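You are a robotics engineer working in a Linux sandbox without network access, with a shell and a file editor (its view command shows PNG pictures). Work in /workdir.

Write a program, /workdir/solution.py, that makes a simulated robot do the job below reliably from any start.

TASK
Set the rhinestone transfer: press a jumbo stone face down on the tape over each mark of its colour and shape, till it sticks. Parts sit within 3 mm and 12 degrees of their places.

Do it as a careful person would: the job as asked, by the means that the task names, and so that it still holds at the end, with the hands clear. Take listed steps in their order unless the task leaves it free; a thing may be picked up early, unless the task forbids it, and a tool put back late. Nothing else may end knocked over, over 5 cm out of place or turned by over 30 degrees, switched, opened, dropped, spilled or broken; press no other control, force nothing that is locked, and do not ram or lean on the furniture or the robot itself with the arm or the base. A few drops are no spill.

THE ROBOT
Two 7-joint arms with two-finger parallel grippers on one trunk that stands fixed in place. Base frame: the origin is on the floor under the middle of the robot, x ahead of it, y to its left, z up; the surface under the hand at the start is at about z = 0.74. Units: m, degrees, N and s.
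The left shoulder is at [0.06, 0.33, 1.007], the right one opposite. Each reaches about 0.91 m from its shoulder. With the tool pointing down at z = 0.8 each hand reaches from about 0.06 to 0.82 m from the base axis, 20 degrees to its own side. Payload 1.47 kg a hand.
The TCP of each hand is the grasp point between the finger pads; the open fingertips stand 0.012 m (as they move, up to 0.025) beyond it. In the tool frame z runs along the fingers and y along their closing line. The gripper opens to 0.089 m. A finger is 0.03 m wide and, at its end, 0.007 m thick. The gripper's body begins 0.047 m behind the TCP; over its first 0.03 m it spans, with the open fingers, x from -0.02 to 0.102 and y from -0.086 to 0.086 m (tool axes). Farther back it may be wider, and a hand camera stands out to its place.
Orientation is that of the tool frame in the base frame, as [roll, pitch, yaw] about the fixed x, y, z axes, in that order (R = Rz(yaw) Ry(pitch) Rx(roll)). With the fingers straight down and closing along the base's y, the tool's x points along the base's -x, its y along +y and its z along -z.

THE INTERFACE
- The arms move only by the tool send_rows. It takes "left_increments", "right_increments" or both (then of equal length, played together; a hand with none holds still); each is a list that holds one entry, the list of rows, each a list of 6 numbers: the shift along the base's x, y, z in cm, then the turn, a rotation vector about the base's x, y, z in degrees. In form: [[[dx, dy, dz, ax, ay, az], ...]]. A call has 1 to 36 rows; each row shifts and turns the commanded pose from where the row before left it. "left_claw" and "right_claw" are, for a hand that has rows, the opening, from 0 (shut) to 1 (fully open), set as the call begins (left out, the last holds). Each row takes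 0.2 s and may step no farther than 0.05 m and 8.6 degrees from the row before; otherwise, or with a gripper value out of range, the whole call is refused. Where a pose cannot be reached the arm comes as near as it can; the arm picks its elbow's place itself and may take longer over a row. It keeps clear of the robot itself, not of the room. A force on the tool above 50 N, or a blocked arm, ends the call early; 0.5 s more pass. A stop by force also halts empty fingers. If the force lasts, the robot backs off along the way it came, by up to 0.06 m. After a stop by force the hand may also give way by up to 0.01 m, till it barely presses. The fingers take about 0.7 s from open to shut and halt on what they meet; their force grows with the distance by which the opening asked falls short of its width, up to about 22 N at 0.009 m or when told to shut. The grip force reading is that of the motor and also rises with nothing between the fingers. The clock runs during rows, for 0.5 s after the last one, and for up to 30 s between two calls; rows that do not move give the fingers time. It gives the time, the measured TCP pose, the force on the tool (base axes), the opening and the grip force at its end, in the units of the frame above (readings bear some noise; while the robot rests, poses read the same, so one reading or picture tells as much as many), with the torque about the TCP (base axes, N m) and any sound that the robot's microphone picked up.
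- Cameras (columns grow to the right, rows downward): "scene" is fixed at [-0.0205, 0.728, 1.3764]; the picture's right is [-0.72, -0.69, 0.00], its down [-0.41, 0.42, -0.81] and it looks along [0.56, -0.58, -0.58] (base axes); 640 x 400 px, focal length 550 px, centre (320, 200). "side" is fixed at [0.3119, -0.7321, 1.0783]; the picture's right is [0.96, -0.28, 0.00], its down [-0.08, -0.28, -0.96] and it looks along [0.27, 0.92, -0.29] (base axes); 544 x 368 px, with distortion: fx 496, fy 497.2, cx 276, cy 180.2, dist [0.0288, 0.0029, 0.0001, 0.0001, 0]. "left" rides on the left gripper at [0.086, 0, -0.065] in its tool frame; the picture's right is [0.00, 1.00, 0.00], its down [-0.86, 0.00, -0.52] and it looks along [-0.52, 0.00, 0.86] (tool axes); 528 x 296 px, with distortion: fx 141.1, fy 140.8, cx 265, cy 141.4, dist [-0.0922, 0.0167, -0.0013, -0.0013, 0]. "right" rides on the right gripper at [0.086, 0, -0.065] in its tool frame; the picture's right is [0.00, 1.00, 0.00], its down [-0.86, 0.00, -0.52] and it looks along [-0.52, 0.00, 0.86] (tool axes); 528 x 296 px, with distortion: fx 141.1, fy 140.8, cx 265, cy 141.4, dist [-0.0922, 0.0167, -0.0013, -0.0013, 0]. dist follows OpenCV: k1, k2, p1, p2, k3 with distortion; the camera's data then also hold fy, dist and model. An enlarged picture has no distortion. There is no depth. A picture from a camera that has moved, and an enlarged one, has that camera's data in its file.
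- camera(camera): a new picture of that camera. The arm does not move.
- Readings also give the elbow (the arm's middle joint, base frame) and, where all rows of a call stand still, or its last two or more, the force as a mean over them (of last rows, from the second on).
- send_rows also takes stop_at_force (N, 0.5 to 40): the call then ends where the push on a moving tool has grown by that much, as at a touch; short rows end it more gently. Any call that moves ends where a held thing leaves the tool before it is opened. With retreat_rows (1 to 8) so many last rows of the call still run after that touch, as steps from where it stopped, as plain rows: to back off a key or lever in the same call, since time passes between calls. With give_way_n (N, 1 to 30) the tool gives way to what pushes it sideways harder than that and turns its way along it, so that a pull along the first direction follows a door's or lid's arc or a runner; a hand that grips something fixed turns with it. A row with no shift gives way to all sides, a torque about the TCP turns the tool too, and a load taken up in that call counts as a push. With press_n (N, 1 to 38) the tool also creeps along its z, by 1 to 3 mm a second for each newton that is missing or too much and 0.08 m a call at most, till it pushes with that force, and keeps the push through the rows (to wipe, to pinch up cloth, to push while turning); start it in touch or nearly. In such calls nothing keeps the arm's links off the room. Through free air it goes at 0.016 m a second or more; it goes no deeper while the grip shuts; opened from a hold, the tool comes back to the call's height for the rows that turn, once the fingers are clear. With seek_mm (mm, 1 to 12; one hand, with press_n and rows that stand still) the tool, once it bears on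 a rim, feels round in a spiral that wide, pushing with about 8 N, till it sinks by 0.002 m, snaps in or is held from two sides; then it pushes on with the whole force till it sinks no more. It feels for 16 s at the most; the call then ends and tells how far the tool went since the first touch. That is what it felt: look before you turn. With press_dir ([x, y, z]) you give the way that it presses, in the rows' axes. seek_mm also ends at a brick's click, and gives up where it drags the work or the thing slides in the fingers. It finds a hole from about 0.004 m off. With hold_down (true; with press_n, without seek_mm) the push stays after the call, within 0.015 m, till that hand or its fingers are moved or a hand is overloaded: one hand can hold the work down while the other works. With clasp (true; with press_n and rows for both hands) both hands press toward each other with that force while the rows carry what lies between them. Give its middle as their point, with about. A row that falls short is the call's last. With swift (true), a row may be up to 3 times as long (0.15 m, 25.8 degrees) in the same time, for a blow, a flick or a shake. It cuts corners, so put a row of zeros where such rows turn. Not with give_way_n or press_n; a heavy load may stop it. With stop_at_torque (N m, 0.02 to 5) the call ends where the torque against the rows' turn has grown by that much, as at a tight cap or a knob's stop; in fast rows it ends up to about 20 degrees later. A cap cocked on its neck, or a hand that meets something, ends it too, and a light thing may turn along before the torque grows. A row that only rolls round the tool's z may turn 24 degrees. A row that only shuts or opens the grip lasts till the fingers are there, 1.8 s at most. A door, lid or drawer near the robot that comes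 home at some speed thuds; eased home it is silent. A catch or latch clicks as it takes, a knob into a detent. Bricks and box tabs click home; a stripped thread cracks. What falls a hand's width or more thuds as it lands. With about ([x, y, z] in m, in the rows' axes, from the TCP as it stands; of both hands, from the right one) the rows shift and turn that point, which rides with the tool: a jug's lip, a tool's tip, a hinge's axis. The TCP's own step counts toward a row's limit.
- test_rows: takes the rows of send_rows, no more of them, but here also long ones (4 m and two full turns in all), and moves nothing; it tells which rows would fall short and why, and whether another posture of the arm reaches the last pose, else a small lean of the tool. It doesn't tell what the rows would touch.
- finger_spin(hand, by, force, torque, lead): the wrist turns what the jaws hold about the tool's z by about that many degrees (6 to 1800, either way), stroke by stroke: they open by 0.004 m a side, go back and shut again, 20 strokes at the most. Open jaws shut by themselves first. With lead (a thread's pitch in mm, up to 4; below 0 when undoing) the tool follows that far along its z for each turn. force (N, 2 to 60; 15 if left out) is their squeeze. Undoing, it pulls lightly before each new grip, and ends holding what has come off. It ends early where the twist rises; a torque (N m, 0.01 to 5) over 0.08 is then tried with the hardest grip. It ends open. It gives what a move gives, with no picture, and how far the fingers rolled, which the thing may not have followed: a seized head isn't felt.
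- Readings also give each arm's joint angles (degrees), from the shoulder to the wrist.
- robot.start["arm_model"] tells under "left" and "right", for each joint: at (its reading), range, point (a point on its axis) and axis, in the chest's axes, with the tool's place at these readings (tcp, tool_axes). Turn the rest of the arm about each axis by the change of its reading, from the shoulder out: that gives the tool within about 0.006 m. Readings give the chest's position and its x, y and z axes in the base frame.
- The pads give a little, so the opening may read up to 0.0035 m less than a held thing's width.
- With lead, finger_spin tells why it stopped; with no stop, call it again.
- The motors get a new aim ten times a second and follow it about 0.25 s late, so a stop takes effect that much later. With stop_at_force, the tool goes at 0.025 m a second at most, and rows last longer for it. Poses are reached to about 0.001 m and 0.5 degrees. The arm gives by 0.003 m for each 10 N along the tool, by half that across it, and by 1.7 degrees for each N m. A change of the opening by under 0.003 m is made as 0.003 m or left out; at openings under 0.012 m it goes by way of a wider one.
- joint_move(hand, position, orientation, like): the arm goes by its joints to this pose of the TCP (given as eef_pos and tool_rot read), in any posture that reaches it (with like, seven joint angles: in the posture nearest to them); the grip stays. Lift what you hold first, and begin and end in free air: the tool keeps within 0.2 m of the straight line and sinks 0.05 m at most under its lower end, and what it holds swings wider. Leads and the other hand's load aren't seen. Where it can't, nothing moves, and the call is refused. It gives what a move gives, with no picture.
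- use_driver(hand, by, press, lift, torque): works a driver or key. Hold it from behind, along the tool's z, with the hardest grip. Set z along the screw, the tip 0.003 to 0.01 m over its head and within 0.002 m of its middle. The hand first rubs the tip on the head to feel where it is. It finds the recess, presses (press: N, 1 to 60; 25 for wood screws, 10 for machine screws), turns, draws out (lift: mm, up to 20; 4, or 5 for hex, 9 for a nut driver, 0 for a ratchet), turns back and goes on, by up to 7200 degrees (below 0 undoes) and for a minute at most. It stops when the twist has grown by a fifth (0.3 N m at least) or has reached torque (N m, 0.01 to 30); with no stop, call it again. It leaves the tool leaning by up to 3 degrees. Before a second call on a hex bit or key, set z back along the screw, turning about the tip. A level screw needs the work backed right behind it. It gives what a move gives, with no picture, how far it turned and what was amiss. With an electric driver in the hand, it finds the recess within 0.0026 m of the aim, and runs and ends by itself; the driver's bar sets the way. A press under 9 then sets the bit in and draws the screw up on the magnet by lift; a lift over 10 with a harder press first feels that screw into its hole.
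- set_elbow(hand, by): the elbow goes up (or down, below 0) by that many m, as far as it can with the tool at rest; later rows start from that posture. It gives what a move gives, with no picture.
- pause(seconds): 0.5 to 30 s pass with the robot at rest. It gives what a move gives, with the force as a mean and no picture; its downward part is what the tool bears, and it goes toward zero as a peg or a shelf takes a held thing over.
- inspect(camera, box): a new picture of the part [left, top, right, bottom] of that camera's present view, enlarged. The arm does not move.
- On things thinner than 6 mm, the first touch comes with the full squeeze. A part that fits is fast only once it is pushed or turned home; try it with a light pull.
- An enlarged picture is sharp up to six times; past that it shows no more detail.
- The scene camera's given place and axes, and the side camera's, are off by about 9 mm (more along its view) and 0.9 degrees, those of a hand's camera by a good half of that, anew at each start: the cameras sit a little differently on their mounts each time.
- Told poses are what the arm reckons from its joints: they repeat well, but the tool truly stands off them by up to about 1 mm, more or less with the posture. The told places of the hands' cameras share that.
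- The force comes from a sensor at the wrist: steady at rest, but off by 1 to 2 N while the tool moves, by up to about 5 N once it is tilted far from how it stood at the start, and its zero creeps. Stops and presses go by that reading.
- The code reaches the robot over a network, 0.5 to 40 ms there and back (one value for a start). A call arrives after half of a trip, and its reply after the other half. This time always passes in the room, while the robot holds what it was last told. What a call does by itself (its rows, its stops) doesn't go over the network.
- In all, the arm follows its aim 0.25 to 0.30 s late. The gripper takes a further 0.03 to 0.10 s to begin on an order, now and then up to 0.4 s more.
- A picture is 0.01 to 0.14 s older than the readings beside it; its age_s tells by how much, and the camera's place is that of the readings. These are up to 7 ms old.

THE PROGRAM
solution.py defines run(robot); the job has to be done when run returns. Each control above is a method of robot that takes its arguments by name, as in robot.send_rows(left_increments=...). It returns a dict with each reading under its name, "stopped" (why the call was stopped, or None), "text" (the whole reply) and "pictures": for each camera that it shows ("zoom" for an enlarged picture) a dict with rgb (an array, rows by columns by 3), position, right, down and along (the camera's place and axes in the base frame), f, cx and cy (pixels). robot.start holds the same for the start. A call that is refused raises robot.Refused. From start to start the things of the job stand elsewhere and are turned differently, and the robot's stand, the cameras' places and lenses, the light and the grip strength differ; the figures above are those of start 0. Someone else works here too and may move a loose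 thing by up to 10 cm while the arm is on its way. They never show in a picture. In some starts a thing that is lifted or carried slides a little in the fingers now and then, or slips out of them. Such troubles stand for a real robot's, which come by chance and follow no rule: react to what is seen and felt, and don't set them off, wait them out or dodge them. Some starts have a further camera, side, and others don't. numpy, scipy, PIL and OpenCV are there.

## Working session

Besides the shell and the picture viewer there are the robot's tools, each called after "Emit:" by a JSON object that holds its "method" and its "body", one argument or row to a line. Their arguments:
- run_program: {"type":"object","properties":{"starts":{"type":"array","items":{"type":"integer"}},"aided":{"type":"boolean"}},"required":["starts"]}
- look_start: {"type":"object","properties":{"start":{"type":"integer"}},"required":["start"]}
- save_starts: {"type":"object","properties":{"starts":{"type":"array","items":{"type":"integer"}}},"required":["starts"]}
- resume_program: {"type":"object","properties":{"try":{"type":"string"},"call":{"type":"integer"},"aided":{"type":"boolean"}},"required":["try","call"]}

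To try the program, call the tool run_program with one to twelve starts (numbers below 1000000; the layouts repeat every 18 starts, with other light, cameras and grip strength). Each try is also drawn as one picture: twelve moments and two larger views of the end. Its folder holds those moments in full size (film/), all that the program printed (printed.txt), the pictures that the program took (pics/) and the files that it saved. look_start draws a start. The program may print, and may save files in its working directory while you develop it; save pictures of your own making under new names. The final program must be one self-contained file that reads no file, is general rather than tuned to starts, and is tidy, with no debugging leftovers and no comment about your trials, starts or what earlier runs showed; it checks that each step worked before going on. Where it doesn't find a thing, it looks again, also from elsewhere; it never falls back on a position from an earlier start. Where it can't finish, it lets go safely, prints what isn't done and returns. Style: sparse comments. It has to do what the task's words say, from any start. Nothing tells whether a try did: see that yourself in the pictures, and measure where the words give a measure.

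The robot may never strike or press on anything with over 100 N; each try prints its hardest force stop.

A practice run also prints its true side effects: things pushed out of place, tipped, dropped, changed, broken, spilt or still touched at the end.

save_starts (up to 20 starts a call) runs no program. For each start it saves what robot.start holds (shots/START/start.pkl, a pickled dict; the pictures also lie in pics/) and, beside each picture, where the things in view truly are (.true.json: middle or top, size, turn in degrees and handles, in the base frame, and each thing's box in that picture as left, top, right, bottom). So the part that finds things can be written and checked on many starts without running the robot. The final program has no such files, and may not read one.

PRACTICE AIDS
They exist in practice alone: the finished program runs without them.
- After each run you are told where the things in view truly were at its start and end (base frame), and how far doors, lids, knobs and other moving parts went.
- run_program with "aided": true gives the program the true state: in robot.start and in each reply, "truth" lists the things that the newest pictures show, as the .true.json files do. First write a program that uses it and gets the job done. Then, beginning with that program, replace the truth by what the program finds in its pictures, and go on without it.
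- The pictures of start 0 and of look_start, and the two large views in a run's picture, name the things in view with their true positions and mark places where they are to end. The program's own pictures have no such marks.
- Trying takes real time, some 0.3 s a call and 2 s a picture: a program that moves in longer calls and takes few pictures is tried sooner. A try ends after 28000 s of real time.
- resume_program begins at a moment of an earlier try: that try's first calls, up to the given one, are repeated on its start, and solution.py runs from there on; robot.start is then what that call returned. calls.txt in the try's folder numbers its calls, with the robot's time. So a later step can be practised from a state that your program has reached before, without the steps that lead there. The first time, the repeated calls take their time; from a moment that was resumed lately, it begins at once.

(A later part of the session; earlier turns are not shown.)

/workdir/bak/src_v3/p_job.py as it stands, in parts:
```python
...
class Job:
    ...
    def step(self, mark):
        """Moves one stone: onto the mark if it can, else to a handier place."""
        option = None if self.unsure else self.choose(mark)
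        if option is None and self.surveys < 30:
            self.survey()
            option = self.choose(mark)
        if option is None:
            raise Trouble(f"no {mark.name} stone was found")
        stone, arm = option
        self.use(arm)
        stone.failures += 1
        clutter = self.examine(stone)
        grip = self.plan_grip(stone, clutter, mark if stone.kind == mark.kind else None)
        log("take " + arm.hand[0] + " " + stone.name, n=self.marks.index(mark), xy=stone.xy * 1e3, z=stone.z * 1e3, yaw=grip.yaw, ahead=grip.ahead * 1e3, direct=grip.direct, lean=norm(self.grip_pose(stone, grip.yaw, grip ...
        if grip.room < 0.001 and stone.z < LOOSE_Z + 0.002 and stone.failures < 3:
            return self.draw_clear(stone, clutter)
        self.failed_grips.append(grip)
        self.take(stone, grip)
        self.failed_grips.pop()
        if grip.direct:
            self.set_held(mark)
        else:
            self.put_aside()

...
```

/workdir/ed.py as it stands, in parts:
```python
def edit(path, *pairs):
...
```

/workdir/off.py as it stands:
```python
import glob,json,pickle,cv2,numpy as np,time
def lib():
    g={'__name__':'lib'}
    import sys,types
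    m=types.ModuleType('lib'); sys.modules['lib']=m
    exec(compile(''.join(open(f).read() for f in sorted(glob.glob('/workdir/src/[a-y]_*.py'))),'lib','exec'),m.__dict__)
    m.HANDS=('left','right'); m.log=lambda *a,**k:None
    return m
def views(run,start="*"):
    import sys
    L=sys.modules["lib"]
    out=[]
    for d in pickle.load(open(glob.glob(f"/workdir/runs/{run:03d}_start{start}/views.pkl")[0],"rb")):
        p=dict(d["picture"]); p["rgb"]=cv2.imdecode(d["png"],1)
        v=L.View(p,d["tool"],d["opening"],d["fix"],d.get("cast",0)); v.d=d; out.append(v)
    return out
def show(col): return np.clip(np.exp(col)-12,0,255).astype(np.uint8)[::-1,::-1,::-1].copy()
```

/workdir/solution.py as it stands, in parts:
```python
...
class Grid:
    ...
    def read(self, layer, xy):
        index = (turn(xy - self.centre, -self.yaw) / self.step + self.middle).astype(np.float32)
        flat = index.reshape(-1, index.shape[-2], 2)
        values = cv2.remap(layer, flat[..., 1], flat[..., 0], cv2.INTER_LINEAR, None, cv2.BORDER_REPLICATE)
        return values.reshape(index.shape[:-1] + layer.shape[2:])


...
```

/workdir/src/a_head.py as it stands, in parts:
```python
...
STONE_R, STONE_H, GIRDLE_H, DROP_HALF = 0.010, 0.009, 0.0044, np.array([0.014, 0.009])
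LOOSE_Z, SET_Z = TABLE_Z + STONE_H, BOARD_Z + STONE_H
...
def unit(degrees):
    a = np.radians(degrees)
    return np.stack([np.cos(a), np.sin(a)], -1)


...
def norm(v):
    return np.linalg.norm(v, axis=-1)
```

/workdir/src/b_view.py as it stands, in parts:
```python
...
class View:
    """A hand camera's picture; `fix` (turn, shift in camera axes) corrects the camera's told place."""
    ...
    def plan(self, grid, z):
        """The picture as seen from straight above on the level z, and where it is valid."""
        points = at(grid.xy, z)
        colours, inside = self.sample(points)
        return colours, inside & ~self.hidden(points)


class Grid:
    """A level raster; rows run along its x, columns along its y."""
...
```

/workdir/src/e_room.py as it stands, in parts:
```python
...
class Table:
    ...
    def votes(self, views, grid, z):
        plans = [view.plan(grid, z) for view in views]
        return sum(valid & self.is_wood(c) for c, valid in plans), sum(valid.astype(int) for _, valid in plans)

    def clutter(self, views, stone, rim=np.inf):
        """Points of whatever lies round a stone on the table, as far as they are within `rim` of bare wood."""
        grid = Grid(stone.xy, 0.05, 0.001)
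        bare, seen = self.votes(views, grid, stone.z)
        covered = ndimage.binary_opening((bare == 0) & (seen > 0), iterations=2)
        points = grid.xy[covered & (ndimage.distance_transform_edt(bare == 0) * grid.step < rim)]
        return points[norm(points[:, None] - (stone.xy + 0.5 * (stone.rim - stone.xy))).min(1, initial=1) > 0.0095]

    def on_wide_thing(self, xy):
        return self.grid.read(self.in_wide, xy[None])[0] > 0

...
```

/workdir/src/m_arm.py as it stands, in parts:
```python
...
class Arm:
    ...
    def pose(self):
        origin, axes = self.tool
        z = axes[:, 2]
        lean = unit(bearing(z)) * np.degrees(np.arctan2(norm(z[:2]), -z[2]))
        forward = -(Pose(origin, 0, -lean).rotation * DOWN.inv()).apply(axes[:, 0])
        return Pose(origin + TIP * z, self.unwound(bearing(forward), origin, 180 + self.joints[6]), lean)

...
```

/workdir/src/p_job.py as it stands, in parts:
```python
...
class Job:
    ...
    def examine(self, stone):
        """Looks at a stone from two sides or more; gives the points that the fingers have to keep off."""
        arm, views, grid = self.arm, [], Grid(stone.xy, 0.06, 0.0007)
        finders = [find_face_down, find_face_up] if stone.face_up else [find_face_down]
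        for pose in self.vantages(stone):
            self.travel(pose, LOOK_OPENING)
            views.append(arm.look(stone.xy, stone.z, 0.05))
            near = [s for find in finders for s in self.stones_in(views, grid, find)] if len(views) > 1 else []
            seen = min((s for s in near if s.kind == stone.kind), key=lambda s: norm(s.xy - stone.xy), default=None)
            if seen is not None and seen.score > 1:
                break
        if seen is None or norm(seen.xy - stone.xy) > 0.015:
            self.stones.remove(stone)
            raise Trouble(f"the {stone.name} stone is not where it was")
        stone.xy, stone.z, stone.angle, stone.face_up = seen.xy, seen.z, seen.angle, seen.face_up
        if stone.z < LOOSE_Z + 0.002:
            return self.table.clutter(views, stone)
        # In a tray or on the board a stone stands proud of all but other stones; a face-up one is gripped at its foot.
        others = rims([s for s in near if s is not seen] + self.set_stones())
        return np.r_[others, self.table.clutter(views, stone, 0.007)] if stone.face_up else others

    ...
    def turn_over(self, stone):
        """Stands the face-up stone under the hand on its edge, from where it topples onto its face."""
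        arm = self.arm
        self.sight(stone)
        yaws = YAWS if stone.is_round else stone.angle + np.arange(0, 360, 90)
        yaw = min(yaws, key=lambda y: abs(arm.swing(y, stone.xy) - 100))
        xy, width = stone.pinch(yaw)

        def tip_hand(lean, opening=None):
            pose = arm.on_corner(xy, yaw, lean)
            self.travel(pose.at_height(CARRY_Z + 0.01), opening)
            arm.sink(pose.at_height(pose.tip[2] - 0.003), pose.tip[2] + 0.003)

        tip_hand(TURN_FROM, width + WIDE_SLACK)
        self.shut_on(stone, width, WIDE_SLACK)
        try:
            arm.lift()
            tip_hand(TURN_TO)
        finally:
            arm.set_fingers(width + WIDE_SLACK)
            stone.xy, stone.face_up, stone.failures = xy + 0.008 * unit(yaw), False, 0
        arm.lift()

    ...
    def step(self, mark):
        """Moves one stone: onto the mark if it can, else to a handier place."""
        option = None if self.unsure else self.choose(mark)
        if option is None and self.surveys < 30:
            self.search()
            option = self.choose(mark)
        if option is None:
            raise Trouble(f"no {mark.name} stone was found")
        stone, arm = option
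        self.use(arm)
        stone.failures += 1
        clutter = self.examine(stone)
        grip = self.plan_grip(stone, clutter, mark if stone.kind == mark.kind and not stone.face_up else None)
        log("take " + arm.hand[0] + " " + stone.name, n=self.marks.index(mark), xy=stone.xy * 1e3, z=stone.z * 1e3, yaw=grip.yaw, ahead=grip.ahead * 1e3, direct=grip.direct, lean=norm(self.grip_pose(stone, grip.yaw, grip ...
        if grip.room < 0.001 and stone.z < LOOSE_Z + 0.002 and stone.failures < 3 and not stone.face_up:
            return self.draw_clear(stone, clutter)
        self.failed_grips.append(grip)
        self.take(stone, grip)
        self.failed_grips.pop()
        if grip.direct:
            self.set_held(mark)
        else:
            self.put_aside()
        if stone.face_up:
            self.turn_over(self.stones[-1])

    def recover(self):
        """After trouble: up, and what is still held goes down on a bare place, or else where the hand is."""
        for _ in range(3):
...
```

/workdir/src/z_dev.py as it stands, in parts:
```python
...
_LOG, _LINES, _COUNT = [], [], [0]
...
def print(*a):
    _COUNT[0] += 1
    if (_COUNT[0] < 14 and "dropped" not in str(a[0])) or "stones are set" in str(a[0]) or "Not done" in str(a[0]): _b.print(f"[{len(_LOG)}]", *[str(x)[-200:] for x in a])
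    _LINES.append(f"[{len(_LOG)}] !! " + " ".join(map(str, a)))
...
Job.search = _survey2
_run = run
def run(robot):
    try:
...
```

Emit:
{"method": "run_program", "body": {
  "starts": [8,14],
  "aided": true
}}

```text
start 8: the program ran to its end; ended at 2627 s after 2189 calls; force stops 0; side effects: none; picture: runs/045_start8/film.png
truly, at the start (base frame, m): pattern board middle [0.565, 0.035, 0.746], turned -90.0 degrees; jumbo orange stone middle [0.706, -0.018, 0.744], turned -59.0 degrees; jumbo orange stone middle [0.631, -0.306, 0.744], turned -155.0 degrees; jumbo orange stone middle [0.716, -0.154, 0.744], turned 11.0 degrees; jumbo orange stone middle [0.4, -0.12, 0.744], turned -12.0 degrees; jumbo orange stone middle [0.451, -0.169, 0.744], turned 12.0 degrees; jumbo orange stone middle [0.395, -0.044, 0.744], turned -120.0 degrees; jumbo orange stone middle [0.369, -0.211, 0.744], turned 20.0 degrees; jumbo orange stone middle [0.537, -0.14, 0.748], turned -58.0 degrees; jumbo blue stone middle [0.302, 0.125, 0.744], turned -74.0 degrees; jumbo blue stone middle [0.46, 0.383, 0.744], turned 67.0 degrees; jumbo blue stone middle [0.686, 0.328, 0.744], turned 179.0 degrees; jumbo blue stone middle [0.361, 0.189, 0.744], turned 108.0 degrees; jumbo blue stone middle [0.573, 0.185, 0.744], turned -153.0 degrees; jumbo blue stone middle [0.435, 0.142, 0.744], turned -70.0 degrees; jumbo blue stone middle [0.36, 0.141, 0.744], turned 127.0 degrees
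truly, at the end (base frame, m): pattern board middle [0.566, 0.034, 0.746], turned -90.0 degrees; jumbo orange stone middle [0.61, -0.015, 0.756], turned -155.0 degrees; jumbo orange stone middle [0.53, -0.041, 0.757], turned -141.0 degrees; jumbo orange stone middle [0.572, -0.014, 0.756], turned -78.0 degrees; jumbo orange stone middle [0.573, 0.012, 0.756], turned 86.0 degrees; jumbo orange stone middle [0.611, -0.041, 0.756], turned 9.0 degrees; jumbo orange stone middle [0.584, -0.041, 0.756], turned -108.0 degrees; jumbo orange stone middle [0.61, 0.013, 0.756], turned -41.0 degrees; jumbo orange stone middle [0.558, -0.041, 0.756], turned -61.0 degrees; jumbo blue stone middle [0.538, 0.175, 0.744], turned 54.0 degrees; jumbo blue stone middle [0.584, 0.051, 0.756], turned 33.0 degrees; jumbo blue stone middle [0.603, 0.104, 0.756], turned 159.0 degrees; jumbo blue stone middle [0.61, 0.078, 0.756], turned -59.0 degrees; jumbo blue stone middle [0.577, 0.103, 0.756], turned 170.0 degrees; jumbo blue stone middle [0.557, 0.051, 0.757], turned -61.0 degrees; jumbo blue stone middle [0.61, 0.051, 0.756], turned 133.0 degrees
[169] A step failed: the blue round stone is not where it was.
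[172] A step failed: the left fingers met something on the way down.
[178] TURNED blue round [(np.False_, [-6.0, 2.0])]
[198] A step failed: the left fingers met something on the way down.
[201] A step failed: the left fingers met something on the way down.
[237] A step failed: the left fingers met something on the way down.
[240] A step failed: the left fingers met something on the way down.
[243] A step failed: the left fingers met something on the way down.
[279] A step failed: the left fingers met something on the way down.
[399] TURNED orange round [(np.False_, [-1.0, -5.0])]
[412] TURNED orange round [(np.False_, [0.0, -1.0])]
[497] TURNED green drop [(np.False_, [3.0, -6.0])]
[510] TURNED green drop [(np.False_, [-3.0, -2.0])]
[898] Not done, with 19 of 20 stones set: these marks have no stone: blue round.

start 14: the program ran to its end; ended at 1789 s after 1454 calls; force stops 1, the hardest at 50 N; side effects: none; picture: runs/045_start14/film.png
truly, at the start (base frame, m): pattern board middle [0.565, -0.065, 0.746], turned -90.0 degrees; jumbo orange stone middle [0.719, -0.325, 0.744], turned 140.0 degrees; jumbo orange stone middle [0.565, -0.356, 0.748], turned -8.0 degrees; jumbo orange stone middle [0.715, -0.214, 0.744], turned -100.0 degrees; jumbo orange stone middle [0.449, -0.267, 0.744], turned -75.0 degrees; jumbo orange stone middle [0.702, -0.09, 0.744], turned -84.0 degrees; jumbo orange stone middle [0.698, -0.27, 0.744], turned 54.0 degrees; jumbo orange stone middle [0.703, -0.036, 0.744], turned 27.0 degrees; jumbo orange stone middle [0.748, -0.382, 0.744], turned 7.0 degrees; jumbo blue stone middle [0.361, 0.013, 0.744], turned 93.0 degrees; jumbo blue stone middle [0.564, 0.085, 0.744], turned 64.0 degrees; jumbo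 blue stone middle [0.389, 0.07, 0.744], turned -75.0 degrees; jumbo blue stone middle [0.586, 0.157, 0.748], turned -108.0 degrees; jumbo blue stone middle [0.347, 0.168, 0.744], turned -59.0 degrees; jumbo blue stone middle [0.479, 0.151, 0.744], turned 99.0 degrees; jumbo blue stone middle [0.743, 0.209, 0.744], turned 178.0 degrees
truly, at the end (base frame, m): pattern board middle [0.565, -0.065, 0.746], turned -90.0 degrees; jumbo orange stone middle [0.529, -0.141, 0.756], turned 161.0 degrees; jumbo orange stone middle [0.61, -0.087, 0.756], turned 176.0 degrees; jumbo orange stone middle [0.584, -0.141, 0.756], turned -92.0 degrees; jumbo orange stone middle [0.572, -0.087, 0.756], turned -146.0 degrees; jumbo orange stone middle [0.611, -0.14, 0.756], turned -82.0 degrees; jumbo orange stone middle [0.556, -0.141, 0.756], turned 58.0 degrees; jumbo orange stone middle [0.61, -0.113, 0.757], turned -70.0 degrees; jumbo orange stone middle [0.573, -0.114, 0.756], turned -56.0 degrees; jumbo blue stone middle [0.526, 0.011, 0.756], turned -47.0 degrees; jumbo blue stone middle [0.604, 0.003, 0.756], turned -169.0 degrees; jumbo blue stone middle [0.556, -0.048, 0.756], turned -56.0 degrees; jumbo blue stone middle [0.576, 0.004, 0.756], turned -34.0 degrees; jumbo blue stone middle [0.546, -0.007, 0.756], turned 44.0 degrees; jumbo blue stone middle [0.529, -0.048, 0.756], turned 102.0 degrees; jumbo blue stone middle [0.61, -0.021, 0.756], turned -90.0 degrees
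[179] TURNED blue round [(np.False_, [-2.0, -4.0])]
[192] TURNED blue round [(np.False_, [1.0, -4.0])]
[316] A step failed: the orange round stone is not where it was.
[322] TURNED orange round [(np.False_, [2.0, 1.0])]
[335] TURNED orange round [(np.False_, [2.0, -4.0])]
[420] TURNED green drop [(np.False_, [-2.0, -4.0])]
[472] TURNED green drop [(np.False_, [3.0, -2.0])]
[565] All 20 stones are set.
```

```bash
cd /workdir; grep -E "DROP|!!|take l blue|survey" runs/045_start8/log.txt | sed -E 's/survey.*( b[^ ]*UP[^ ]*( b[^ ]*UP[^ ]*)?).*/survey \1/; s/survey .{60,}/survey/' | cut -c1-170 | sed -n '3,60p'; echo; grep -v -E "^\S+ (hover|lay|check|survey|review)" runs/045_start14/log.txt | grep -E "DROP|!!|f=[1-9][0-9]" | cut -c1-200; grep -i -E "stop|force" runs/045_start14/calls.txt | head
```

```text
[48] !! A step failed: dropped.
[81] survey  br5UP(538,175,0)
[83] take l blue round n=0.0 xy=[360.5, 188.4] z=749.0 yaw=352.0 ahead=0.0 direct=1.0 lean=0.0 room=15.0 skew=0.0 j=[21.3, 151.3] t=151.6
[84] DROP blue at [0.602 0.157]
[84] !! A step failed: dropped.
[117] survey  br6UP(607,166,3)
[119] take l blue round n=0.0 xy=[359.5, 140.5] z=749.0 yaw=348.0 ahead=0.0 direct=1.0 lean=0.0 room=20.0 skew=0.0 j=[15.7, 146.8] t=219.4
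[126] take l blue round n=1.0 xy=[460.2, 382.7] z=749.0 yaw=28.0 ahead=4.0 direct=1.0 lean=0.0 room=20.0 skew=0.0 j=[-4.3, 144.2] t=251.5
[133] take l blue round n=2.0 xy=[434.5, 141.9] z=749.0 yaw=352.0 ahead=2.0 direct=1.0 lean=0.0 room=16.7 skew=0.0 j=[12.5, 141.0] t=283.1
[140] take l blue round n=3.0 xy=[522.0, 456.6] z=749.0 yaw=36.0 ahead=2.0 direct=1.0 lean=0.0 room=20.0 skew=0.0 j=[-5.0, 128.7] t=314.8
[147] take l blue round n=4.0 xy=[550.4, 392.7] z=749.0 yaw=28.0 ahead=-4.0 direct=1.0 lean=0.0 room=9.3 skew=0.0 j=[-1.1, 125.4] t=347.6
[154] take l blue round n=5.0 xy=[602.2, 192.9] z=749.0 yaw=84.0 ahead=-4.0 direct=1.0 lean=0.0 room=5.0 skew=0.0 j=[11.3, 109.8] t=380.6
[161] take l blue round n=6.0 xy=[685.9, 327.4] z=749.0 yaw=20.0 ahead=-2.0 direct=1.0 lean=0.0 room=17.6 skew=0.0 j=[8.2, 91.2] t=413.2
[169] !! A step failed: the blue round stone is not where it was.
[171] take l blue round n=7.0 xy=[538.0, 174.0] z=749.0 yaw=92.0 ahead=4.0 direct=0.0 lean=0.0 room=-0.4 skew=0.0 j=[16.2, 123.2] t=449.4
[172] !! A step failed: the left fingers met something on the way down.
[174] take l blue round n=7.0 xy=[606.8, 165.9] z=751.0 yaw=88.0 ahead=-8.0 direct=0.0 lean=0.0 room=4.2 skew=0.0 j=[18.1, 97.5] t=464.5
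[180] take l blue round n=7.0 xy=[402.1, 87.1] z=749.0 yaw=344.0 ahead=-2.0 direct=1.0 lean=0.0 room=20.0 skew=0.0 j=[24.8, 140.9] t=520.0
[187] take l blue round n=8.0 xy=[822.0, 275.6] z=749.0 yaw=332.0 ahead=-4.0 direct=0.0 lean=14.0 room=18.0 skew=0.0 j=[17.2, 48.0] t=554.9
[190] take l blue round n=8.0 xy=[371.4, 204.3] z=749.0 yaw=356.0 ahead=6.0 direct=1.0 lean=0.0 room=20.0 skew=0.0 j=[3.5, 150.2] t=594.4
[197] take l blue round n=9.0 xy=[538.1, 173.9] z=749.0 yaw=124.0 ahead=-2.0 direct=0.0 lean=0.0 room=-1.1 skew=0.0 j=[-1.9, 123.6] t=624.8
[198] !! A step failed: the left fingers met something on the way down.
[200] take l blue round n=9.0 xy=[536.8, 174.0] z=751.2 yaw=0.0 ahead=-8.0 direct=0.0 lean=0.0 room=-1.7 skew=0.0 j=[3.9, 115.7] t=639.5
[201] !! A step failed: the left fingers met something on the way down.
[234] survey  br5UP(538,175,0)
[236] take l blue round n=9.0 xy=[538.0, 174.1] z=749.0 yaw=208.0 ahead=6.0 direct=0.0 lean=0.0 room=-2.3 skew=0.0 j=[-4.0, 115.4] t=696.1
[237] !! A step failed: the left fingers met something on the way down.
[239] take l blue round n=9.0 xy=[538.2, 174.0] z=749.0 yaw=176.0 ahead=8.0 direct=0.0 lean=0.0 room=-1.8 skew=0.0 j=[-3.1, 115.6] t=715.5
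[240] !! A step failed: the left fingers met something on the way down.
[242] take l blue round n=9.0 xy=[538.0, 174.1] z=749.0 yaw=32.0 ahead=-8.0 direct=0.0 lean=0.0 room=-2.8 skew=0.0 j=[-4.1, 123.7] t=733.2
[243] !! A step failed: the left fingers met something on the way down.
[276] survey  br6UP(538,174,0)
[278] take l blue round n=9.0 xy=[538.0, 174.0] z=749.0 yaw=252.0 ahead=-4.0 direct=0.0 lean=0.0 room=-3.1 skew=0.0 j=[14.4, 115.2] t=792.9
[279] !! A step failed: the left fingers met something on the way down.
[282] DROP orange at [ 0.489 -0.087]
[282] !! A step failed: dropped.
[315] survey  br5UP(538,175,0)
[318] DROP orange at [0.462 0.068]
[318] !! A step failed: dropped.
[351] survey  br5UP(538,175,0)
[422] DROP green at [0.462 0.076]
[422] !! A step failed: dropped.
[455] survey  br6UP(538,175,0)
[458] DROP green at [0.463 0.027]
[458] !! A step failed: dropped.
[491] survey  br5UP(538,174,0)
[601] take l blue round n=9.0 xy=[538.0, 174.1] z=749.0 yaw=148.0 ahead=0.0 direct=0.0 lean=0.0 room=-3.3 skew=0.0 j=[5.1, 123.5] t=1878.7
[602] !! A step failed: the left fingers met something on the way down.
[604] take l blue round n=9.0 xy=[538.3, 174.1] z=749.0 yaw=56.0 ahead=8.0 direct=0.0 lean=0.0 room=-4.8 skew=0.0 j=[10.4, 123.2] t=1894.8
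[605] !! A step failed: the left fingers met something on the way down.
[607] take l blue round n=9.0 xy=[538.0, 174.0] z=749.0 yaw=276.0 ahead=-4.0 direct=0.0 lean=0.0 room=-0.8 skew=0.0 j=[10.5, 123.5] t=1906.8
[608] !! A step failed: the left fingers met something on the way down.
[641] survey  br5UP(538,174,0)
[643] take l blue round n=9.0 xy=[537.9, 174.2] z=749.0 yaw=300.0 ahead=4.0 direct=0.0 lean=0.0 room=-1.6 skew=0.0 j=[14.4, 115.3] t=1979.7
[644] !! A step failed: the left fingers met something on the way down.
[646] take l blue round n=9.0 xy=[538.0, 174.0] z=749.0 yaw=0.0 ahead=-8.0 direct=0.0 lean=0.0 room=-1.7 skew=0.0 j=[11.1, 115.6] t=2004.9
[647] !! A step failed: the left fingers met something on the way down.
[649] take l blue round n=9.0 xy=[538.1, 174.2] z=749.0 yaw=52.0 ahead=-8.0 direct=0.0 lean=0.0 room=-4.9 skew=0.0 j=[10.1, 123.3] t=2014.5

[48] DROP blue at [0.536 0.056]
[48] !! A step failed: dropped.
[84] DROP blue at [0.602 0.057]
[84] !! A step failed: dropped.
[202] DROP orange at [ 0.49  -0.188]
[202] !! A step failed: dropped.
[238] DROP orange at [ 0.462 -0.025]
[238] !! A step failed: dropped.
[316] !! A step failed: the orange round stone is not where it was.
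[345] DROP green at [ 0.462 -0.072]
[345] !! A step failed: dropped.
[381] DROP green at [ 0.463 -0.024]
[381] !! A step failed: dropped.
[433] DROP green at [ 0.464 -0.017]
[433] !! A step failed: dropped.
[565] !! All 20 stones are set.
```

```bash
cd /workdir && cat > t8.py <<'E'
from plan import *
D=pickle.load(open('runs/045_start8/views.pkl','rb'))
mk=lambda x:L.View(dict(x['picture'],rgb=cv2.imdecode(x['png'],1)),x['tool'],x['opening'],x['fix'],x['cast'])
T=[]
for k in (169,170,171):
    g=L.Grid((0.538,0.174),0.05,0.0003); T.append(np.clip(np.exp(mk(D[k]).plan(g,0.745)[0])-12,0,255).astype(np.uint8)[::-1,::-1,::-1])
cv2.imwrite('v/a1.png',np.hstack(T))
E
python t8.py; grep -E "take|press" runs/045_start14/log.txt | grep -E "direct=0|press" | cut -c1-150 | awk '/direct=0/{print} /press/{n++} END{print n}'; grep "press" runs/045_start14/log.txt | sed -E 's/.*f=([-0-9.]+).*/\1/' | sort -n | tail -3
```

```text
[175] take l blue round n=8.0 xy=[542.9, 72.2] z=749.0 yaw=92.0 ahead=2.0 direct=0.0 lean=0.0 room=0.4 skew=0.0 j=[19.9, 112.9] t=475.1
[188] take l blue round n=9.0 xy=[594.4, 74.8] z=749.0 yaw=84.0 ahead=-2.0 direct=0.0 lean=0.0 room=5.7 skew=0.0 j=[22.3, 101.2] t=565.2
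[318] take r orange round n=16.0 xy=[491.2, -205.0] z=749.0 yaw=308.0 ahead=-6.0 direct=0.0 lean=0.0 room=1.8 skew=0.0 j=[-2.9, 134.9] t=989.5
[331] take r orange round n=17.0 xy=[426.9, -25.0] z=749.0 yaw=20.0 ahead=0.0 direct=0.0 lean=0.0 room=17.2 skew=0.0 j=[17.2, 121.5] t=1079.3
[416] take r green drop n=18.0 xy=[424.7, -102.9] z=749.0 yaw=12.0 ahead=0.0 direct=0.0 lean=0.0 room=17.3 skew=1.4 j=[11.5, 138.8] t=1281.6
[429] take l green drop n=19.0 xy=[797.0, 236.5] z=749.0 yaw=48.0 ahead=-4.0 direct=0.0 lean=14.0 room=20.0 skew=8.3 j=[-4.5, 49.4] t=1388.4
[468] take r green drop n=19.0 xy=[421.9, 3.3] z=749.0 yaw=324.0 ahead=0.0 direct=0.0 lean=0.0 room=17.4 skew=0.1 j=[27.0, 117.9] t=1473.8
40
5.0
5.2
6.4
```

View /workdir/v/a1.png

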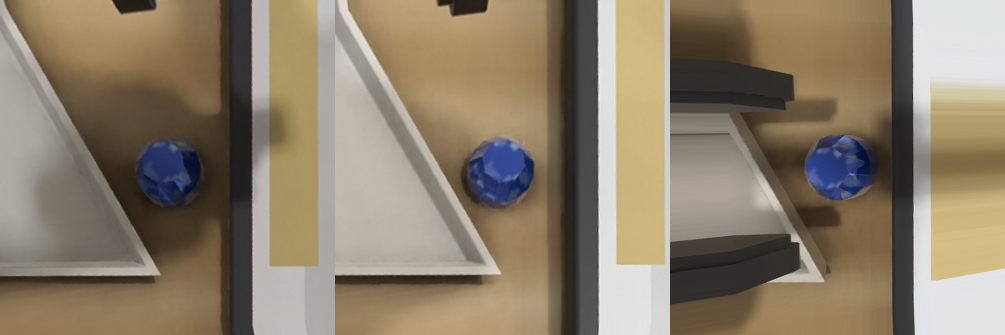

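```bash
cd /workdir && python - <<'E'
from ed import edit
edit('src/e_room.py',('''    def on_wide_thing(self, xy):''','''    def bears(self, views, stone):
        """Whether bare wood shows close round a stone."""
        grid = Grid(stone.xy, 0.015, 0.001)
        bare = self.votes(views, grid, stone.z - GIRDLE_H)[0] > 0
        return bare[np.abs(norm(grid.xy - stone.xy) - 0.0135) < 0.001].mean() > 0.25

    def on_wide_thing(self, xy):'''))
edit('src/p_job.py',
('''        if stone.z < LOOSE_Z + 0.002:
            return self.table.clutter(views, stone)
''','''        if stone.face_up:
            stone.z = LOOSE_Z if self.table.bears(views, stone) else max(stone.z, LOOSE_Z + 0.003)
        if stone.z < LOOSE_Z + 0.002:
            return self.table.clutter(views, stone)
'''),
(' and stone.failures < 3 and not stone.face_up:',' and stone.failures < 3:'),
('xy + 0.008 * unit(yaw), False','xy + 0.007 * unit(yaw), False'))
edit('src/z_dev.py',('_run = run\n','''_send = Arm.send
def _send2(self, rows, opening=None, **options):
    before = self.pose.tip[2]
    stopped = _send(self, rows, opening, **options)
    f = norm(np.array(self.reading[self.hand + "_wrist_force"]))
    fr = _sys._getframe(1); names = []
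    while fr and len(names) < 4: names.append(fr.f_code.co_name); fr = fr.f_back
    if stopped or f > 9 or "turn_over" in names:
        _LINES.append(f"[{len(_LOG)}] send t={self.reading['t']} {names} z {before:.4f}>{self.pose.tip[2]:.4f} f={f:.1f} o={self.opening:.4f} {stopped}")
    return stopped
Arm.send = _send2
_run = run
'''))
E
./build.sh src/z_dev.py src/zz_drop2.py
```

```text
(no output)
```

Emit:
{"method": "run_program", "body": {
  "starts": [8,14],
  "aided": true
}}

```text
start 8: the program ran to its end; ended at 2779 s after 2369 calls; force stops 0; side effects: none; picture: runs/046_start8/film.png
truly, at the start (base frame, m): pattern board middle [0.565, 0.035, 0.746], turned -90.0 degrees; jumbo orange stone middle [0.706, -0.018, 0.744], turned -59.0 degrees; jumbo orange stone middle [0.631, -0.306, 0.744], turned -155.0 degrees; jumbo orange stone middle [0.716, -0.154, 0.744], turned 11.0 degrees; jumbo orange stone middle [0.4, -0.12, 0.744], turned -12.0 degrees; jumbo orange stone middle [0.451, -0.169, 0.744], turned 12.0 degrees; jumbo orange stone middle [0.395, -0.044, 0.744], turned -120.0 degrees; jumbo orange stone middle [0.369, -0.211, 0.744], turned 20.0 degrees; jumbo orange stone middle [0.537, -0.14, 0.748], turned -58.0 degrees; jumbo blue stone middle [0.302, 0.125, 0.744], turned -74.0 degrees; jumbo blue stone middle [0.46, 0.383, 0.744], turned 67.0 degrees; jumbo blue stone middle [0.686, 0.328, 0.744], turned 179.0 degrees; jumbo blue stone middle [0.361, 0.189, 0.744], turned 108.0 degrees; jumbo blue stone middle [0.573, 0.185, 0.744], turned -153.0 degrees; jumbo blue stone middle [0.435, 0.142, 0.744], turned -70.0 degrees; jumbo blue stone middle [0.36, 0.141, 0.744], turned 127.0 degrees
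truly, at the end (base frame, m): pattern board middle [0.566, 0.034, 0.746], turned -90.0 degrees; jumbo orange stone middle [0.611, -0.014, 0.756], turned -155.0 degrees; jumbo orange stone middle [0.611, -0.041, 0.756], turned -140.0 degrees; jumbo orange stone middle [0.573, -0.014, 0.756], turned -74.0 degrees; jumbo orange stone middle [0.61, 0.012, 0.756], turned 63.0 degrees; jumbo orange stone middle [0.53, -0.041, 0.756], turned 9.0 degrees; jumbo orange stone middle [0.557, -0.041, 0.756], turned -107.0 degrees; jumbo orange stone middle [0.573, 0.013, 0.756], turned 56.0 degrees; jumbo orange stone middle [0.583, -0.041, 0.756], turned -59.0 degrees; jumbo blue stone middle [0.611, 0.078, 0.756], turned -64.0 degrees; jumbo blue stone middle [0.547, 0.092, 0.756], turned -51.0 degrees; jumbo blue stone middle [0.577, 0.104, 0.756], turned -133.0 degrees; jumbo blue stone middle [0.604, 0.104, 0.756], turned 159.0 degrees; jumbo blue stone middle [0.569, 0.078, 0.756], turned 175.0 degrees; jumbo blue stone middle [0.531, 0.051, 0.756], turned -61.0 degrees; jumbo blue stone middle [0.557, 0.051, 0.756], turned 129.0 degrees
[205] TURNED blue round [(np.False_, [-8.0, -4.0])]
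[215] A step failed: the left fingers met something on the way down.
[218] A step failed: the blue round stone is not where it was.
[230] A step failed: the blue round stone is not where it was.
[236] TURNED blue round [(np.False_, [-1.0, -4.0])]
[403] A step failed: the right fingers met something on the way down.
[406] A step failed: the right fingers met something on the way down.
[412] TURNED orange round [(np.False_, [-1.0, -5.0])]
[425] TURNED orange round [(np.False_, [-3.0, -3.0])]
[471] A step failed: the fingers did not get hold of the green drop stone.
[689] TURNED green drop [(np.False_, [20.0, 6.0])]
[885] TURNED green drop [(np.False_, [-2.0, -4.0])]
[978] All 20 stones are set.

start 14: the program ran to its end; ended at 3104 s after 2827 calls; force stops 0; side effects: none; picture: runs/046_start14/film.png
truly, at the start (base frame, m): pattern board middle [0.565, -0.065, 0.746], turned -90.0 degrees; jumbo orange stone middle [0.719, -0.325, 0.744], turned 140.0 degrees; jumbo orange stone middle [0.565, -0.356, 0.748], turned -8.0 degrees; jumbo orange stone middle [0.715, -0.214, 0.744], turned -100.0 degrees; jumbo orange stone middle [0.449, -0.267, 0.744], turned -75.0 degrees; jumbo orange stone middle [0.702, -0.09, 0.744], turned -84.0 degrees; jumbo orange stone middle [0.698, -0.27, 0.744], turned 54.0 degrees; jumbo orange stone middle [0.703, -0.036, 0.744], turned 27.0 degrees; jumbo orange stone middle [0.748, -0.382, 0.744], turned 7.0 degrees; jumbo blue stone middle [0.361, 0.013, 0.744], turned 93.0 degrees; jumbo blue stone middle [0.564, 0.085, 0.744], turned 64.0 degrees; jumbo blue stone middle [0.389, 0.07, 0.744], turned -75.0 degrees; jumbo blue stone middle [0.586, 0.157, 0.748], turned -108.0 degrees; jumbo blue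 stone middle [0.347, 0.168, 0.744], turned -59.0 degrees; jumbo blue stone middle [0.479, 0.151, 0.744], turned 99.0 degrees; jumbo blue stone middle [0.743, 0.209, 0.744], turned 178.0 degrees
truly, at the end (base frame, m): pattern board middle [0.566, -0.065, 0.746], turned -90.0 degrees; jumbo orange stone middle [0.557, -0.141, 0.756], turned 161.0 degrees; jumbo orange stone middle [0.611, -0.14, 0.756], turned 12.0 degrees; jumbo orange stone middle [0.53, -0.14, 0.756], turned -93.0 degrees; jumbo orange stone middle [0.611, -0.086, 0.756], turned 135.0 degrees; jumbo orange stone middle [0.573, -0.114, 0.756], turned -170.0 degrees; jumbo orange stone middle [0.584, -0.14, 0.756], turned 104.0 degrees; jumbo orange stone middle [0.572, -0.086, 0.756], turned -65.0 degrees; jumbo orange stone middle [0.61, -0.114, 0.756], turned -60.0 degrees; jumbo blue stone middle [0.604, 0.063, 0.747], turned 90.0 degrees; jumbo blue stone middle [0.577, 0.004, 0.756], turned 144.0 degrees; jumbo blue stone middle [0.611, -0.049, 0.756], turned -102.0 degrees; jumbo blue stone middle [0.569, -0.022, 0.756], turned -18.0 degrees; jumbo blue stone middle [0.547, -0.007, 0.756], turned -19.0 degrees; jumbo blue stone middle [0.557, -0.048, 0.756], turned 102.0 degrees; jumbo blue stone middle [0.603, 0.003, 0.756], turned 170.0 degrees
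[208] TURNED blue round [(np.False_, [-0.0, 3.0])]
[223] TURNED blue round [(np.False_, [-1.0, 2.0])]
[263] A step failed: no blue round stone was found.
[296] A step failed: no blue round stone was found.
[329] A step failed: no blue round stone was found.
[362] A step failed: no blue round stone was found.
[395] A step failed: no blue round stone was found.
[428] A step failed: no blue round stone was found.
[629] TURNED orange round [(np.False_, [-2.0, -4.0])]
[678] TURNED green drop [(np.False_, [-0.0, 2.0])]
[769] TURNED green drop [(np.False_, [2.0, -5.0])]
[1418] Not done, with 19 of 20 stones set: these marks have no stone: blue round.
```

```bash
cd /workdir && grep -E "DROP|!!|take . green|survey|draw" runs/046_start8/log.txt | sed -E 's/survey.*( g[^ ]* g[^ ]*).*/survey \1/; s/survey (.* )?(g[^ ]*).*/survey \2/; s/survey .{60,}/survey/; s/ skew.*//' | cut -c1-150 | awk -F'[][]' '$2>430'; echo; grep -h " send " runs/046_start*/log.txt | sed -E 's/.*\] z [^ ]* f=[^ ]* o=[^ ]* //; s/[0-9.]+/N/g' | sort | uniq -c | cut -c1-220; grep -h " send " runs/046_start*/log.txt | awk '{for(i=1;i<=NF;i++) if($i ~ /^f=/) print substr($i,3), $0}' | sort -rn | head -6 | cut -c1-200
cat > t8.py <<'E'
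from plan import *
import sys
def tiles(run,xy,a,b,n=8,z=0.747):
    D=pickle.load(open(f'runs/{run}/views.pkl','rb'))[a:b]
    mk=lambda x:L.View(dict(x['picture'],rgb=cv2.imdecode(x['png'],1)),x['tool'],x['opening'],x['fix'],x['cast'])
    T=[]; g=L.Grid(xy,0.03,0.0004)
    for x in D:
        c,va=mk(x).plan(g,z)
        if va[50:100,50:100].all(): T.append(np.clip(np.exp(c)-12,0,255).astype(np.uint8)[::-1,::-1,::-1])
    return np.hstack((T+[T[0]*0]*n)[:n])
if __name__=='__main__':
    cv2.imwrite('v/a1.png',np.vstack([tiles(r,(float(x),float(y)),int(a),int(b)) for r,x,y,a,b in (s.split(',') for s in sys.argv[1:])]))
E
python t8.py 046_start14,0.604,0.063,230,296
```

```text
[434] take l green drop n=18.0 xy=[694.0, 60.9] z=749.0 yaw=44.0 ahead=0.0 direct=1.0 lean=0.0 room=5.0
[435] DROP green at [0.464 0.076]
[435] !! A step failed: dropped.
[468] survey gd4(776,249,0)
[470] take r green drop n=18.0 xy=[447.8, 68.6] z=749.0 yaw=0.0 ahead=6.0 direct=1.0 lean=0.0 room=4.2
[471] !! A step failed: the fingers did not get hold of the green drop stone.
[473] take l green drop n=18.0 xy=[776.1, 248.1] z=749.0 yaw=80.0 ahead=-8.0 direct=1.0 lean=3.0 room=1.4
[474] DROP green at [ 0.473 -0.087]
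[474] !! A step failed: dropped.
[507] survey gd4UP(448,70,2)
[509] take r green drop n=18.0 xy=[428.7, -115.4] z=749.0 yaw=164.0 ahead=0.0 direct=1.0 lean=0.0 room=20.0
[516] take r green drop n=19.0 xy=[448.0, 68.7] z=749.0 yaw=320.0 ahead=8.0 direct=0.0 lean=0.0 room=1.2
[517] !! A step failed: the right fingers met something on the way down.
[519] take r green drop n=19.0 xy=[447.1, 68.5] z=749.0 yaw=144.0 ahead=-8.0 direct=0.0 lean=0.0 room=4.2
[520] !! A step failed: the fingers did not get hold of the green drop stone.
[522] take r green drop n=19.0 xy=[446.1, 68.5] z=749.0 yaw=0.0 ahead=-6.0 direct=0.0 lean=0.0 room=1.4
[523] !! A step failed: the right fingers met something on the way down.
[556] survey gd2UP(445,68,5)
[558] take l green drop n=19.0 xy=[449.6, 67.9] z=749.0 yaw=16.0 ahead=8.0 direct=0.0 lean=0.0 room=1.0
[559] !! A step failed: the fingers did not get hold of the green drop stone.
[561] take l green drop n=19.0 xy=[445.8, 63.3] z=749.0 yaw=356.0 ahead=0.0 direct=0.0 lean=0.0 room=3.3
[562] !! A step failed: the left fingers met something on the way down.
[564] take l green drop n=19.0 xy=[446.0, 63.7] z=749.0 yaw=20.0 ahead=8.0 direct=0.0 lean=0.0 room=3.4
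[565] !! A step failed: the fingers did not get hold of the green drop stone.
[680] survey gd4UP(446,61,7)
[682] take r green drop n=19.0 xy=[448.4, 63.7] z=749.0 yaw=212.0 ahead=-8.0 direct=0.0 lean=0.0 room=4.8
[683] !! A step failed: the fingers did not get hold of the green drop stone.
[685] take r green drop n=19.0 xy=[442.9, 70.5] z=749.0 yaw=28.0 ahead=8.0 direct=0.0 lean=0.0 room=4.3
[691] !! A step failed: the green drop stone is not where it was.
[724] survey gd3(427,86,0)
[726] take l green drop n=19.0 xy=[426.8, 85.9] z=749.0 yaw=52.0 ahead=0.0 direct=1.0 lean=0.0 room=14.7
[727] DROP green at [0.464 0.082]
[727] !! A step failed: dropped.
[760] survey gd4UP(459,30,6)
[762] take r green drop n=19.0 xy=[458.9, 29.9] z=749.0 yaw=20.0 ahead=8.0 direct=0.0 lean=0.0 room=-2.8
[762] draw xy=[458.9, 29.9] goal=[429.0, 32.0]
[762] send t=2187.4 ['feel', 'press', 'draw_clear', 'step'] z 0.7582>0.7583 f=1.4 o=0.0000 stopped in row 3 (right hand): the force on the tool change
[762] send t=2188.4 ['feel', 'press', 'draw_clear', 'step'] z 0.7583>0.7583 f=0.6 o=0.0000 stopped in row 2 (right hand): the force on the tool change
[762] send t=2192.1 ['press', 'draw_clear', 'step', 'attempt'] z 0.7583>0.7496 f=10.7 o=0.0000 None
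[762] !! A step failed: the right arm did not get to [0.441 0.037 0.785].
[764] !! A step failed: the green drop stone is not where it was.
[879] survey gd3UP(442,33,-3)
[881] take r green drop n=19.0 xy=[441.8, 33.7] z=749.0 yaw=236.0 ahead=-6.0 direct=0.0 lean=0.0 room=4.5
[887] take r green drop n=19.0 xy=[382.7, -24.5] z=749.0 yaw=284.0 ahead=0.0 direct=1.0 lean=0.0 room=20.0
[978] !! All 20 stones are set.

    116 None
    214 stopped in row N (left hand): the force on the tool changed by as much as was asked; the commanded pose now lies on the row's line, as far along as the tool got
    228 stopped in row N (right hand): the force on the tool changed by as much as was asked; the commanded pose now lies on the row's line, as far along as the tool got
10.7 [762] send t=2192.1 ['press', 'draw_clear', 'step', 'attempt'] z 0.7583>0.7496 f=10.7 o=0.0000 None
4.6 [215] send t=590.8 ['feel', 'sink', 'take', 'step'] z 0.7442>0.7441 f=4.6 o=0.0241 stopped in row 3 (left hand): the force on the tool changed by as much as was asked; the commanded pose now lies 
4.1 [203] send t=533.3 ['set_fingers', 'shut_on', 'turn_over', '_turning'] z 0.7518>0.7529 f=4.1 o=0.0200 None
3.4 [206] send t=536.3 ['set_fingers', 'shut_on', 'turn_over', '_turning'] z 0.7521>0.7528 f=3.4 o=0.0201 None
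2.9 [935] send t=2646.8 ['feel', 'press', 'finish', 'attempt'] z 0.7668>0.7617 f=2.9 o=0.0000 stopped in row 9 (left hand): the force on the tool changed by as much as was asked; the commanded pose no
2.8 [805] send t=2348.6 ['feel', 'press', 'finish', 'attempt'] z 0.7671>0.7615 f=2.8 o=0.0000 stopped in row 9 (left hand): the force on the tool changed by as much as was asked; the commanded pose no
```

View /workdir/v/a1.png

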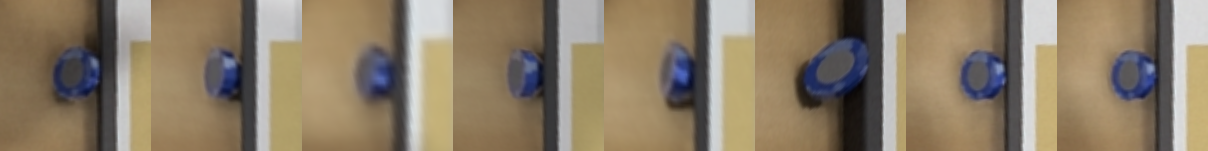

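```bash
cd /workdir && python - <<'E'
import pickle
d='runs/045_start14'
D=pickle.load(open(d+'/views.pkl','rb'))
C=[l.split() for l in open(d+'/calls.txt')]; C=[c for c in C if len(c)>3]
idx=[i for i,c in enumerate(C) if c[3] in('inspect','camera')]
print(len(idx),len(D))
for v in (175,188,318,331,416,468):
    a,b=idx[v],idx[v+2]
    print(v,C[a][0],' '.join(('| ' if C[i][3]=='inspect' else '%.1f'%(float(C[i][1])-float(C[i-1][1]))) for i in range(a,b+1)))
for v in (47,83,201,237,344,380,432):
    a,b=idx[v+1],idx[v+2]
    print(v,C[a][0],' '.join(('| ' if C[i][3]=='inspect' else '%.1f'%(float(C[i][1])-float(C[i-1][1]))) for i in range(idx[v],idx[v+1]+1)))
E
grep -c . runs/045_start14/log.txt; grep -E "lay .*touched=1|press .*idle=-?[2-9]" runs/045_start14/log.txt | cut -c1-140; tail -3 runs/045_start14/printed.txt
```

```text
565 565
175 393 |  1.4 3.1 1.1 1.0 1.4 1.5 3.9 1.3 4.8 1.1 1.4 1.5 |  4.4 1.4 2.7 1.1 1.0 1.3 1.4 3.0 1.5 2.6 1.0 1.0 1.3 1.6 | 
188 454 |  1.3 2.8 1.1 0.9 1.6 1.5 3.7 1.4 4.6 1.1 1.2 1.5 |  4.4 1.4 2.7 1.0 1.0 1.3 1.4 3.1 1.6 2.6 1.1 1.0 1.5 1.6 | 
318 790 |  1.4 2.7 1.1 1.0 1.3 1.6 2.4 1.4 4.6 1.0 1.1 1.6 |  4.4 1.4 2.7 1.0 1.0 1.3 1.4 3.0 1.5 2.7 1.0 1.0 1.3 1.6 | 
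331 851 |  1.4 2.9 1.1 1.0 1.3 1.6 1.4 1.4 4.4 1.1 1.4 1.5 |  4.6 1.4 3.0 1.0 0.9 1.4 1.4 3.0 1.5 3.0 1.0 0.9 1.4 1.6 | 
416 1026 |  1.4 3.0 1.0 1.0 1.3 1.6 1.4 1.4 4.5 1.1 1.2 1.5 |  4.8 1.4 2.8 1.0 0.9 1.4 1.4 2.9 1.6 3.0 1.1 1.0 1.3 1.6 | 
468 1165 |  1.4 3.2 1.0 1.0 1.3 1.6 2.4 1.4 4.4 1.1 1.3 1.6 |  4.8 1.4 3.0 1.1 1.0 1.3 1.4 2.9 1.6 2.8 1.0 0.9 1.4 1.6 | 
47 88 |  1.4 2.7 1.6 1.5 2.4 1.4 1.7 1.0 4.2 | 
83 145 |  1.4 2.5 1.4 1.6 2.3 1.4 1.3 1.0 5.0 | 
201 527 |  1.4 2.8 1.3 1.6 1.6 1.6 1.5 1.0 2.9 | 
237 585 |  1.4 2.7 1.4 1.6 2.9 1.4 1.6 0.9 4.0 | 
344 922 |  1.4 2.6 1.3 1.6 4.4 1.3 1.6 1.0 3.9 | 
380 979 |  1.4 2.7 1.4 1.6 1.3 1.4 1.4 0.9 4.6 | 
432 1117 |  1.5 2.5 1.8 1.5 2.0 1.4 1.3 1.0 4.2 | 
160
[472] TURNED green drop [(np.False_, [3.0, -2.0])]
[565] All 20 stones are set.
```

```bash
cd /workdir && python - <<'E'
s=open('runs/045_start14/solution.py').read()
h=open('src/z_dev.py').read(); h=h[h.index('_send = Arm.send'):h.index('_run = run\n')]
open('solution.py','w').write(s+'\n'+h)
E
python -m py_compile solution.py
```

```text
(no output)
```

Emit:
{"method": "run_program", "body": {
  "starts": [14],
  "aided": true
}}

```text
start 14: the program ran to its end; ended at 2342 s after 1933 calls; force stops 0; side effects: none; picture: runs/047_start14/film.png
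truly, at the start (base frame, m): pattern board middle [0.565, -0.065, 0.746], turned -90.0 degrees; jumbo orange stone middle [0.719, -0.325, 0.744], turned 140.0 degrees; jumbo orange stone middle [0.565, -0.356, 0.748], turned -8.0 degrees; jumbo orange stone middle [0.715, -0.214, 0.744], turned -100.0 degrees; jumbo orange stone middle [0.449, -0.267, 0.744], turned -75.0 degrees; jumbo orange stone middle [0.702, -0.09, 0.744], turned -84.0 degrees; jumbo orange stone middle [0.698, -0.27, 0.744], turned 54.0 degrees; jumbo orange stone middle [0.703, -0.036, 0.744], turned 27.0 degrees; jumbo orange stone middle [0.748, -0.382, 0.744], turned 7.0 degrees; jumbo blue stone middle [0.361, 0.013, 0.744], turned 93.0 degrees; jumbo blue stone middle [0.564, 0.085, 0.744], turned 64.0 degrees; jumbo blue stone middle [0.389, 0.07, 0.744], turned -75.0 degrees; jumbo blue stone middle [0.586, 0.157, 0.748], turned -108.0 degrees; jumbo blue stone middle [0.347, 0.168, 0.744], turned -59.0 degrees; jumbo blue stone middle [0.479, 0.151, 0.744], turned 99.0 degrees; jumbo blue stone middle [0.743, 0.209, 0.744], turned 178.0 degrees
truly, at the end (base frame, m): pattern board middle [0.566, -0.065, 0.746], turned -90.0 degrees; jumbo orange stone middle [0.584, -0.141, 0.756], turned 161.0 degrees; jumbo orange stone middle [0.61, -0.087, 0.756], turned 127.0 degrees; jumbo orange stone middle [0.556, -0.141, 0.756], turned -92.0 degrees; jumbo orange stone middle [0.572, -0.086, 0.756], turned -97.0 degrees; jumbo orange stone middle [0.529, -0.141, 0.756], turned -83.0 degrees; jumbo orange stone middle [0.611, -0.141, 0.756], turned 53.0 degrees; jumbo orange stone middle [0.61, -0.113, 0.756], turned -69.0 degrees; jumbo orange stone middle [0.572, -0.115, 0.756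], turned -56.0 degrees; jumbo blue stone middle [0.61, -0.022, 0.756], turned 144.0 degrees; jumbo blue stone middle [0.576, 0.004, 0.756], turned 120.0 degrees; jumbo blue stone middle [0.547, -0.007, 0.756], turned -110.0 degrees; jumbo blue stone middle [0.568, -0.021, 0.757], turned -15.0 degrees; jumbo blue stone middle [0.526, 0.01, 0.756], turned -135.0 degrees; jumbo blue stone middle [0.611, -0.048, 0.756], turned 11.0 degrees; jumbo blue stone middle [0.603, 0.004, 0.756], turned 170.0 degrees
[134] A step failed: the fingers did not get hold of the blue round stone.
[172] A step failed: the blue round stone is not where it was.
[175] A step failed: the left fingers met something on the way down.
[181] TURNED blue round [(np.False_, [-3.0, 1.0])]
[191] A step failed: the left fingers met something on the way down.
[194] A step failed: the left fingers met something on the way down.
[237] A step failed: the right fingers met something on the way down.
[240] A step failed: the right fingers met something on the way down.
[243] A step failed: the right fingers met something on the way down.
[279] A step failed: the left fingers met something on the way down.
[282] A step failed: the left fingers met something on the way down.
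[285] A step failed: the left fingers met something on the way down.
[405] TURNED orange round [(np.False_, [-1.0, -4.0])]
[418] TURNED orange round [(np.False_, [-3.0, 4.0])]
[555] TURNED green drop [(np.False_, [-2.0, -1.0])]
[679] TURNED blue round [(np.False_, [-1.0, 5.0])]
[779] All 20 stones are set.
```

```bash
cd /workdir && cat > solution.py <<'E'
def run(robot):
    print(robot.start["stopped"], robot.start["t"])
E
```

```text
(no output)
```

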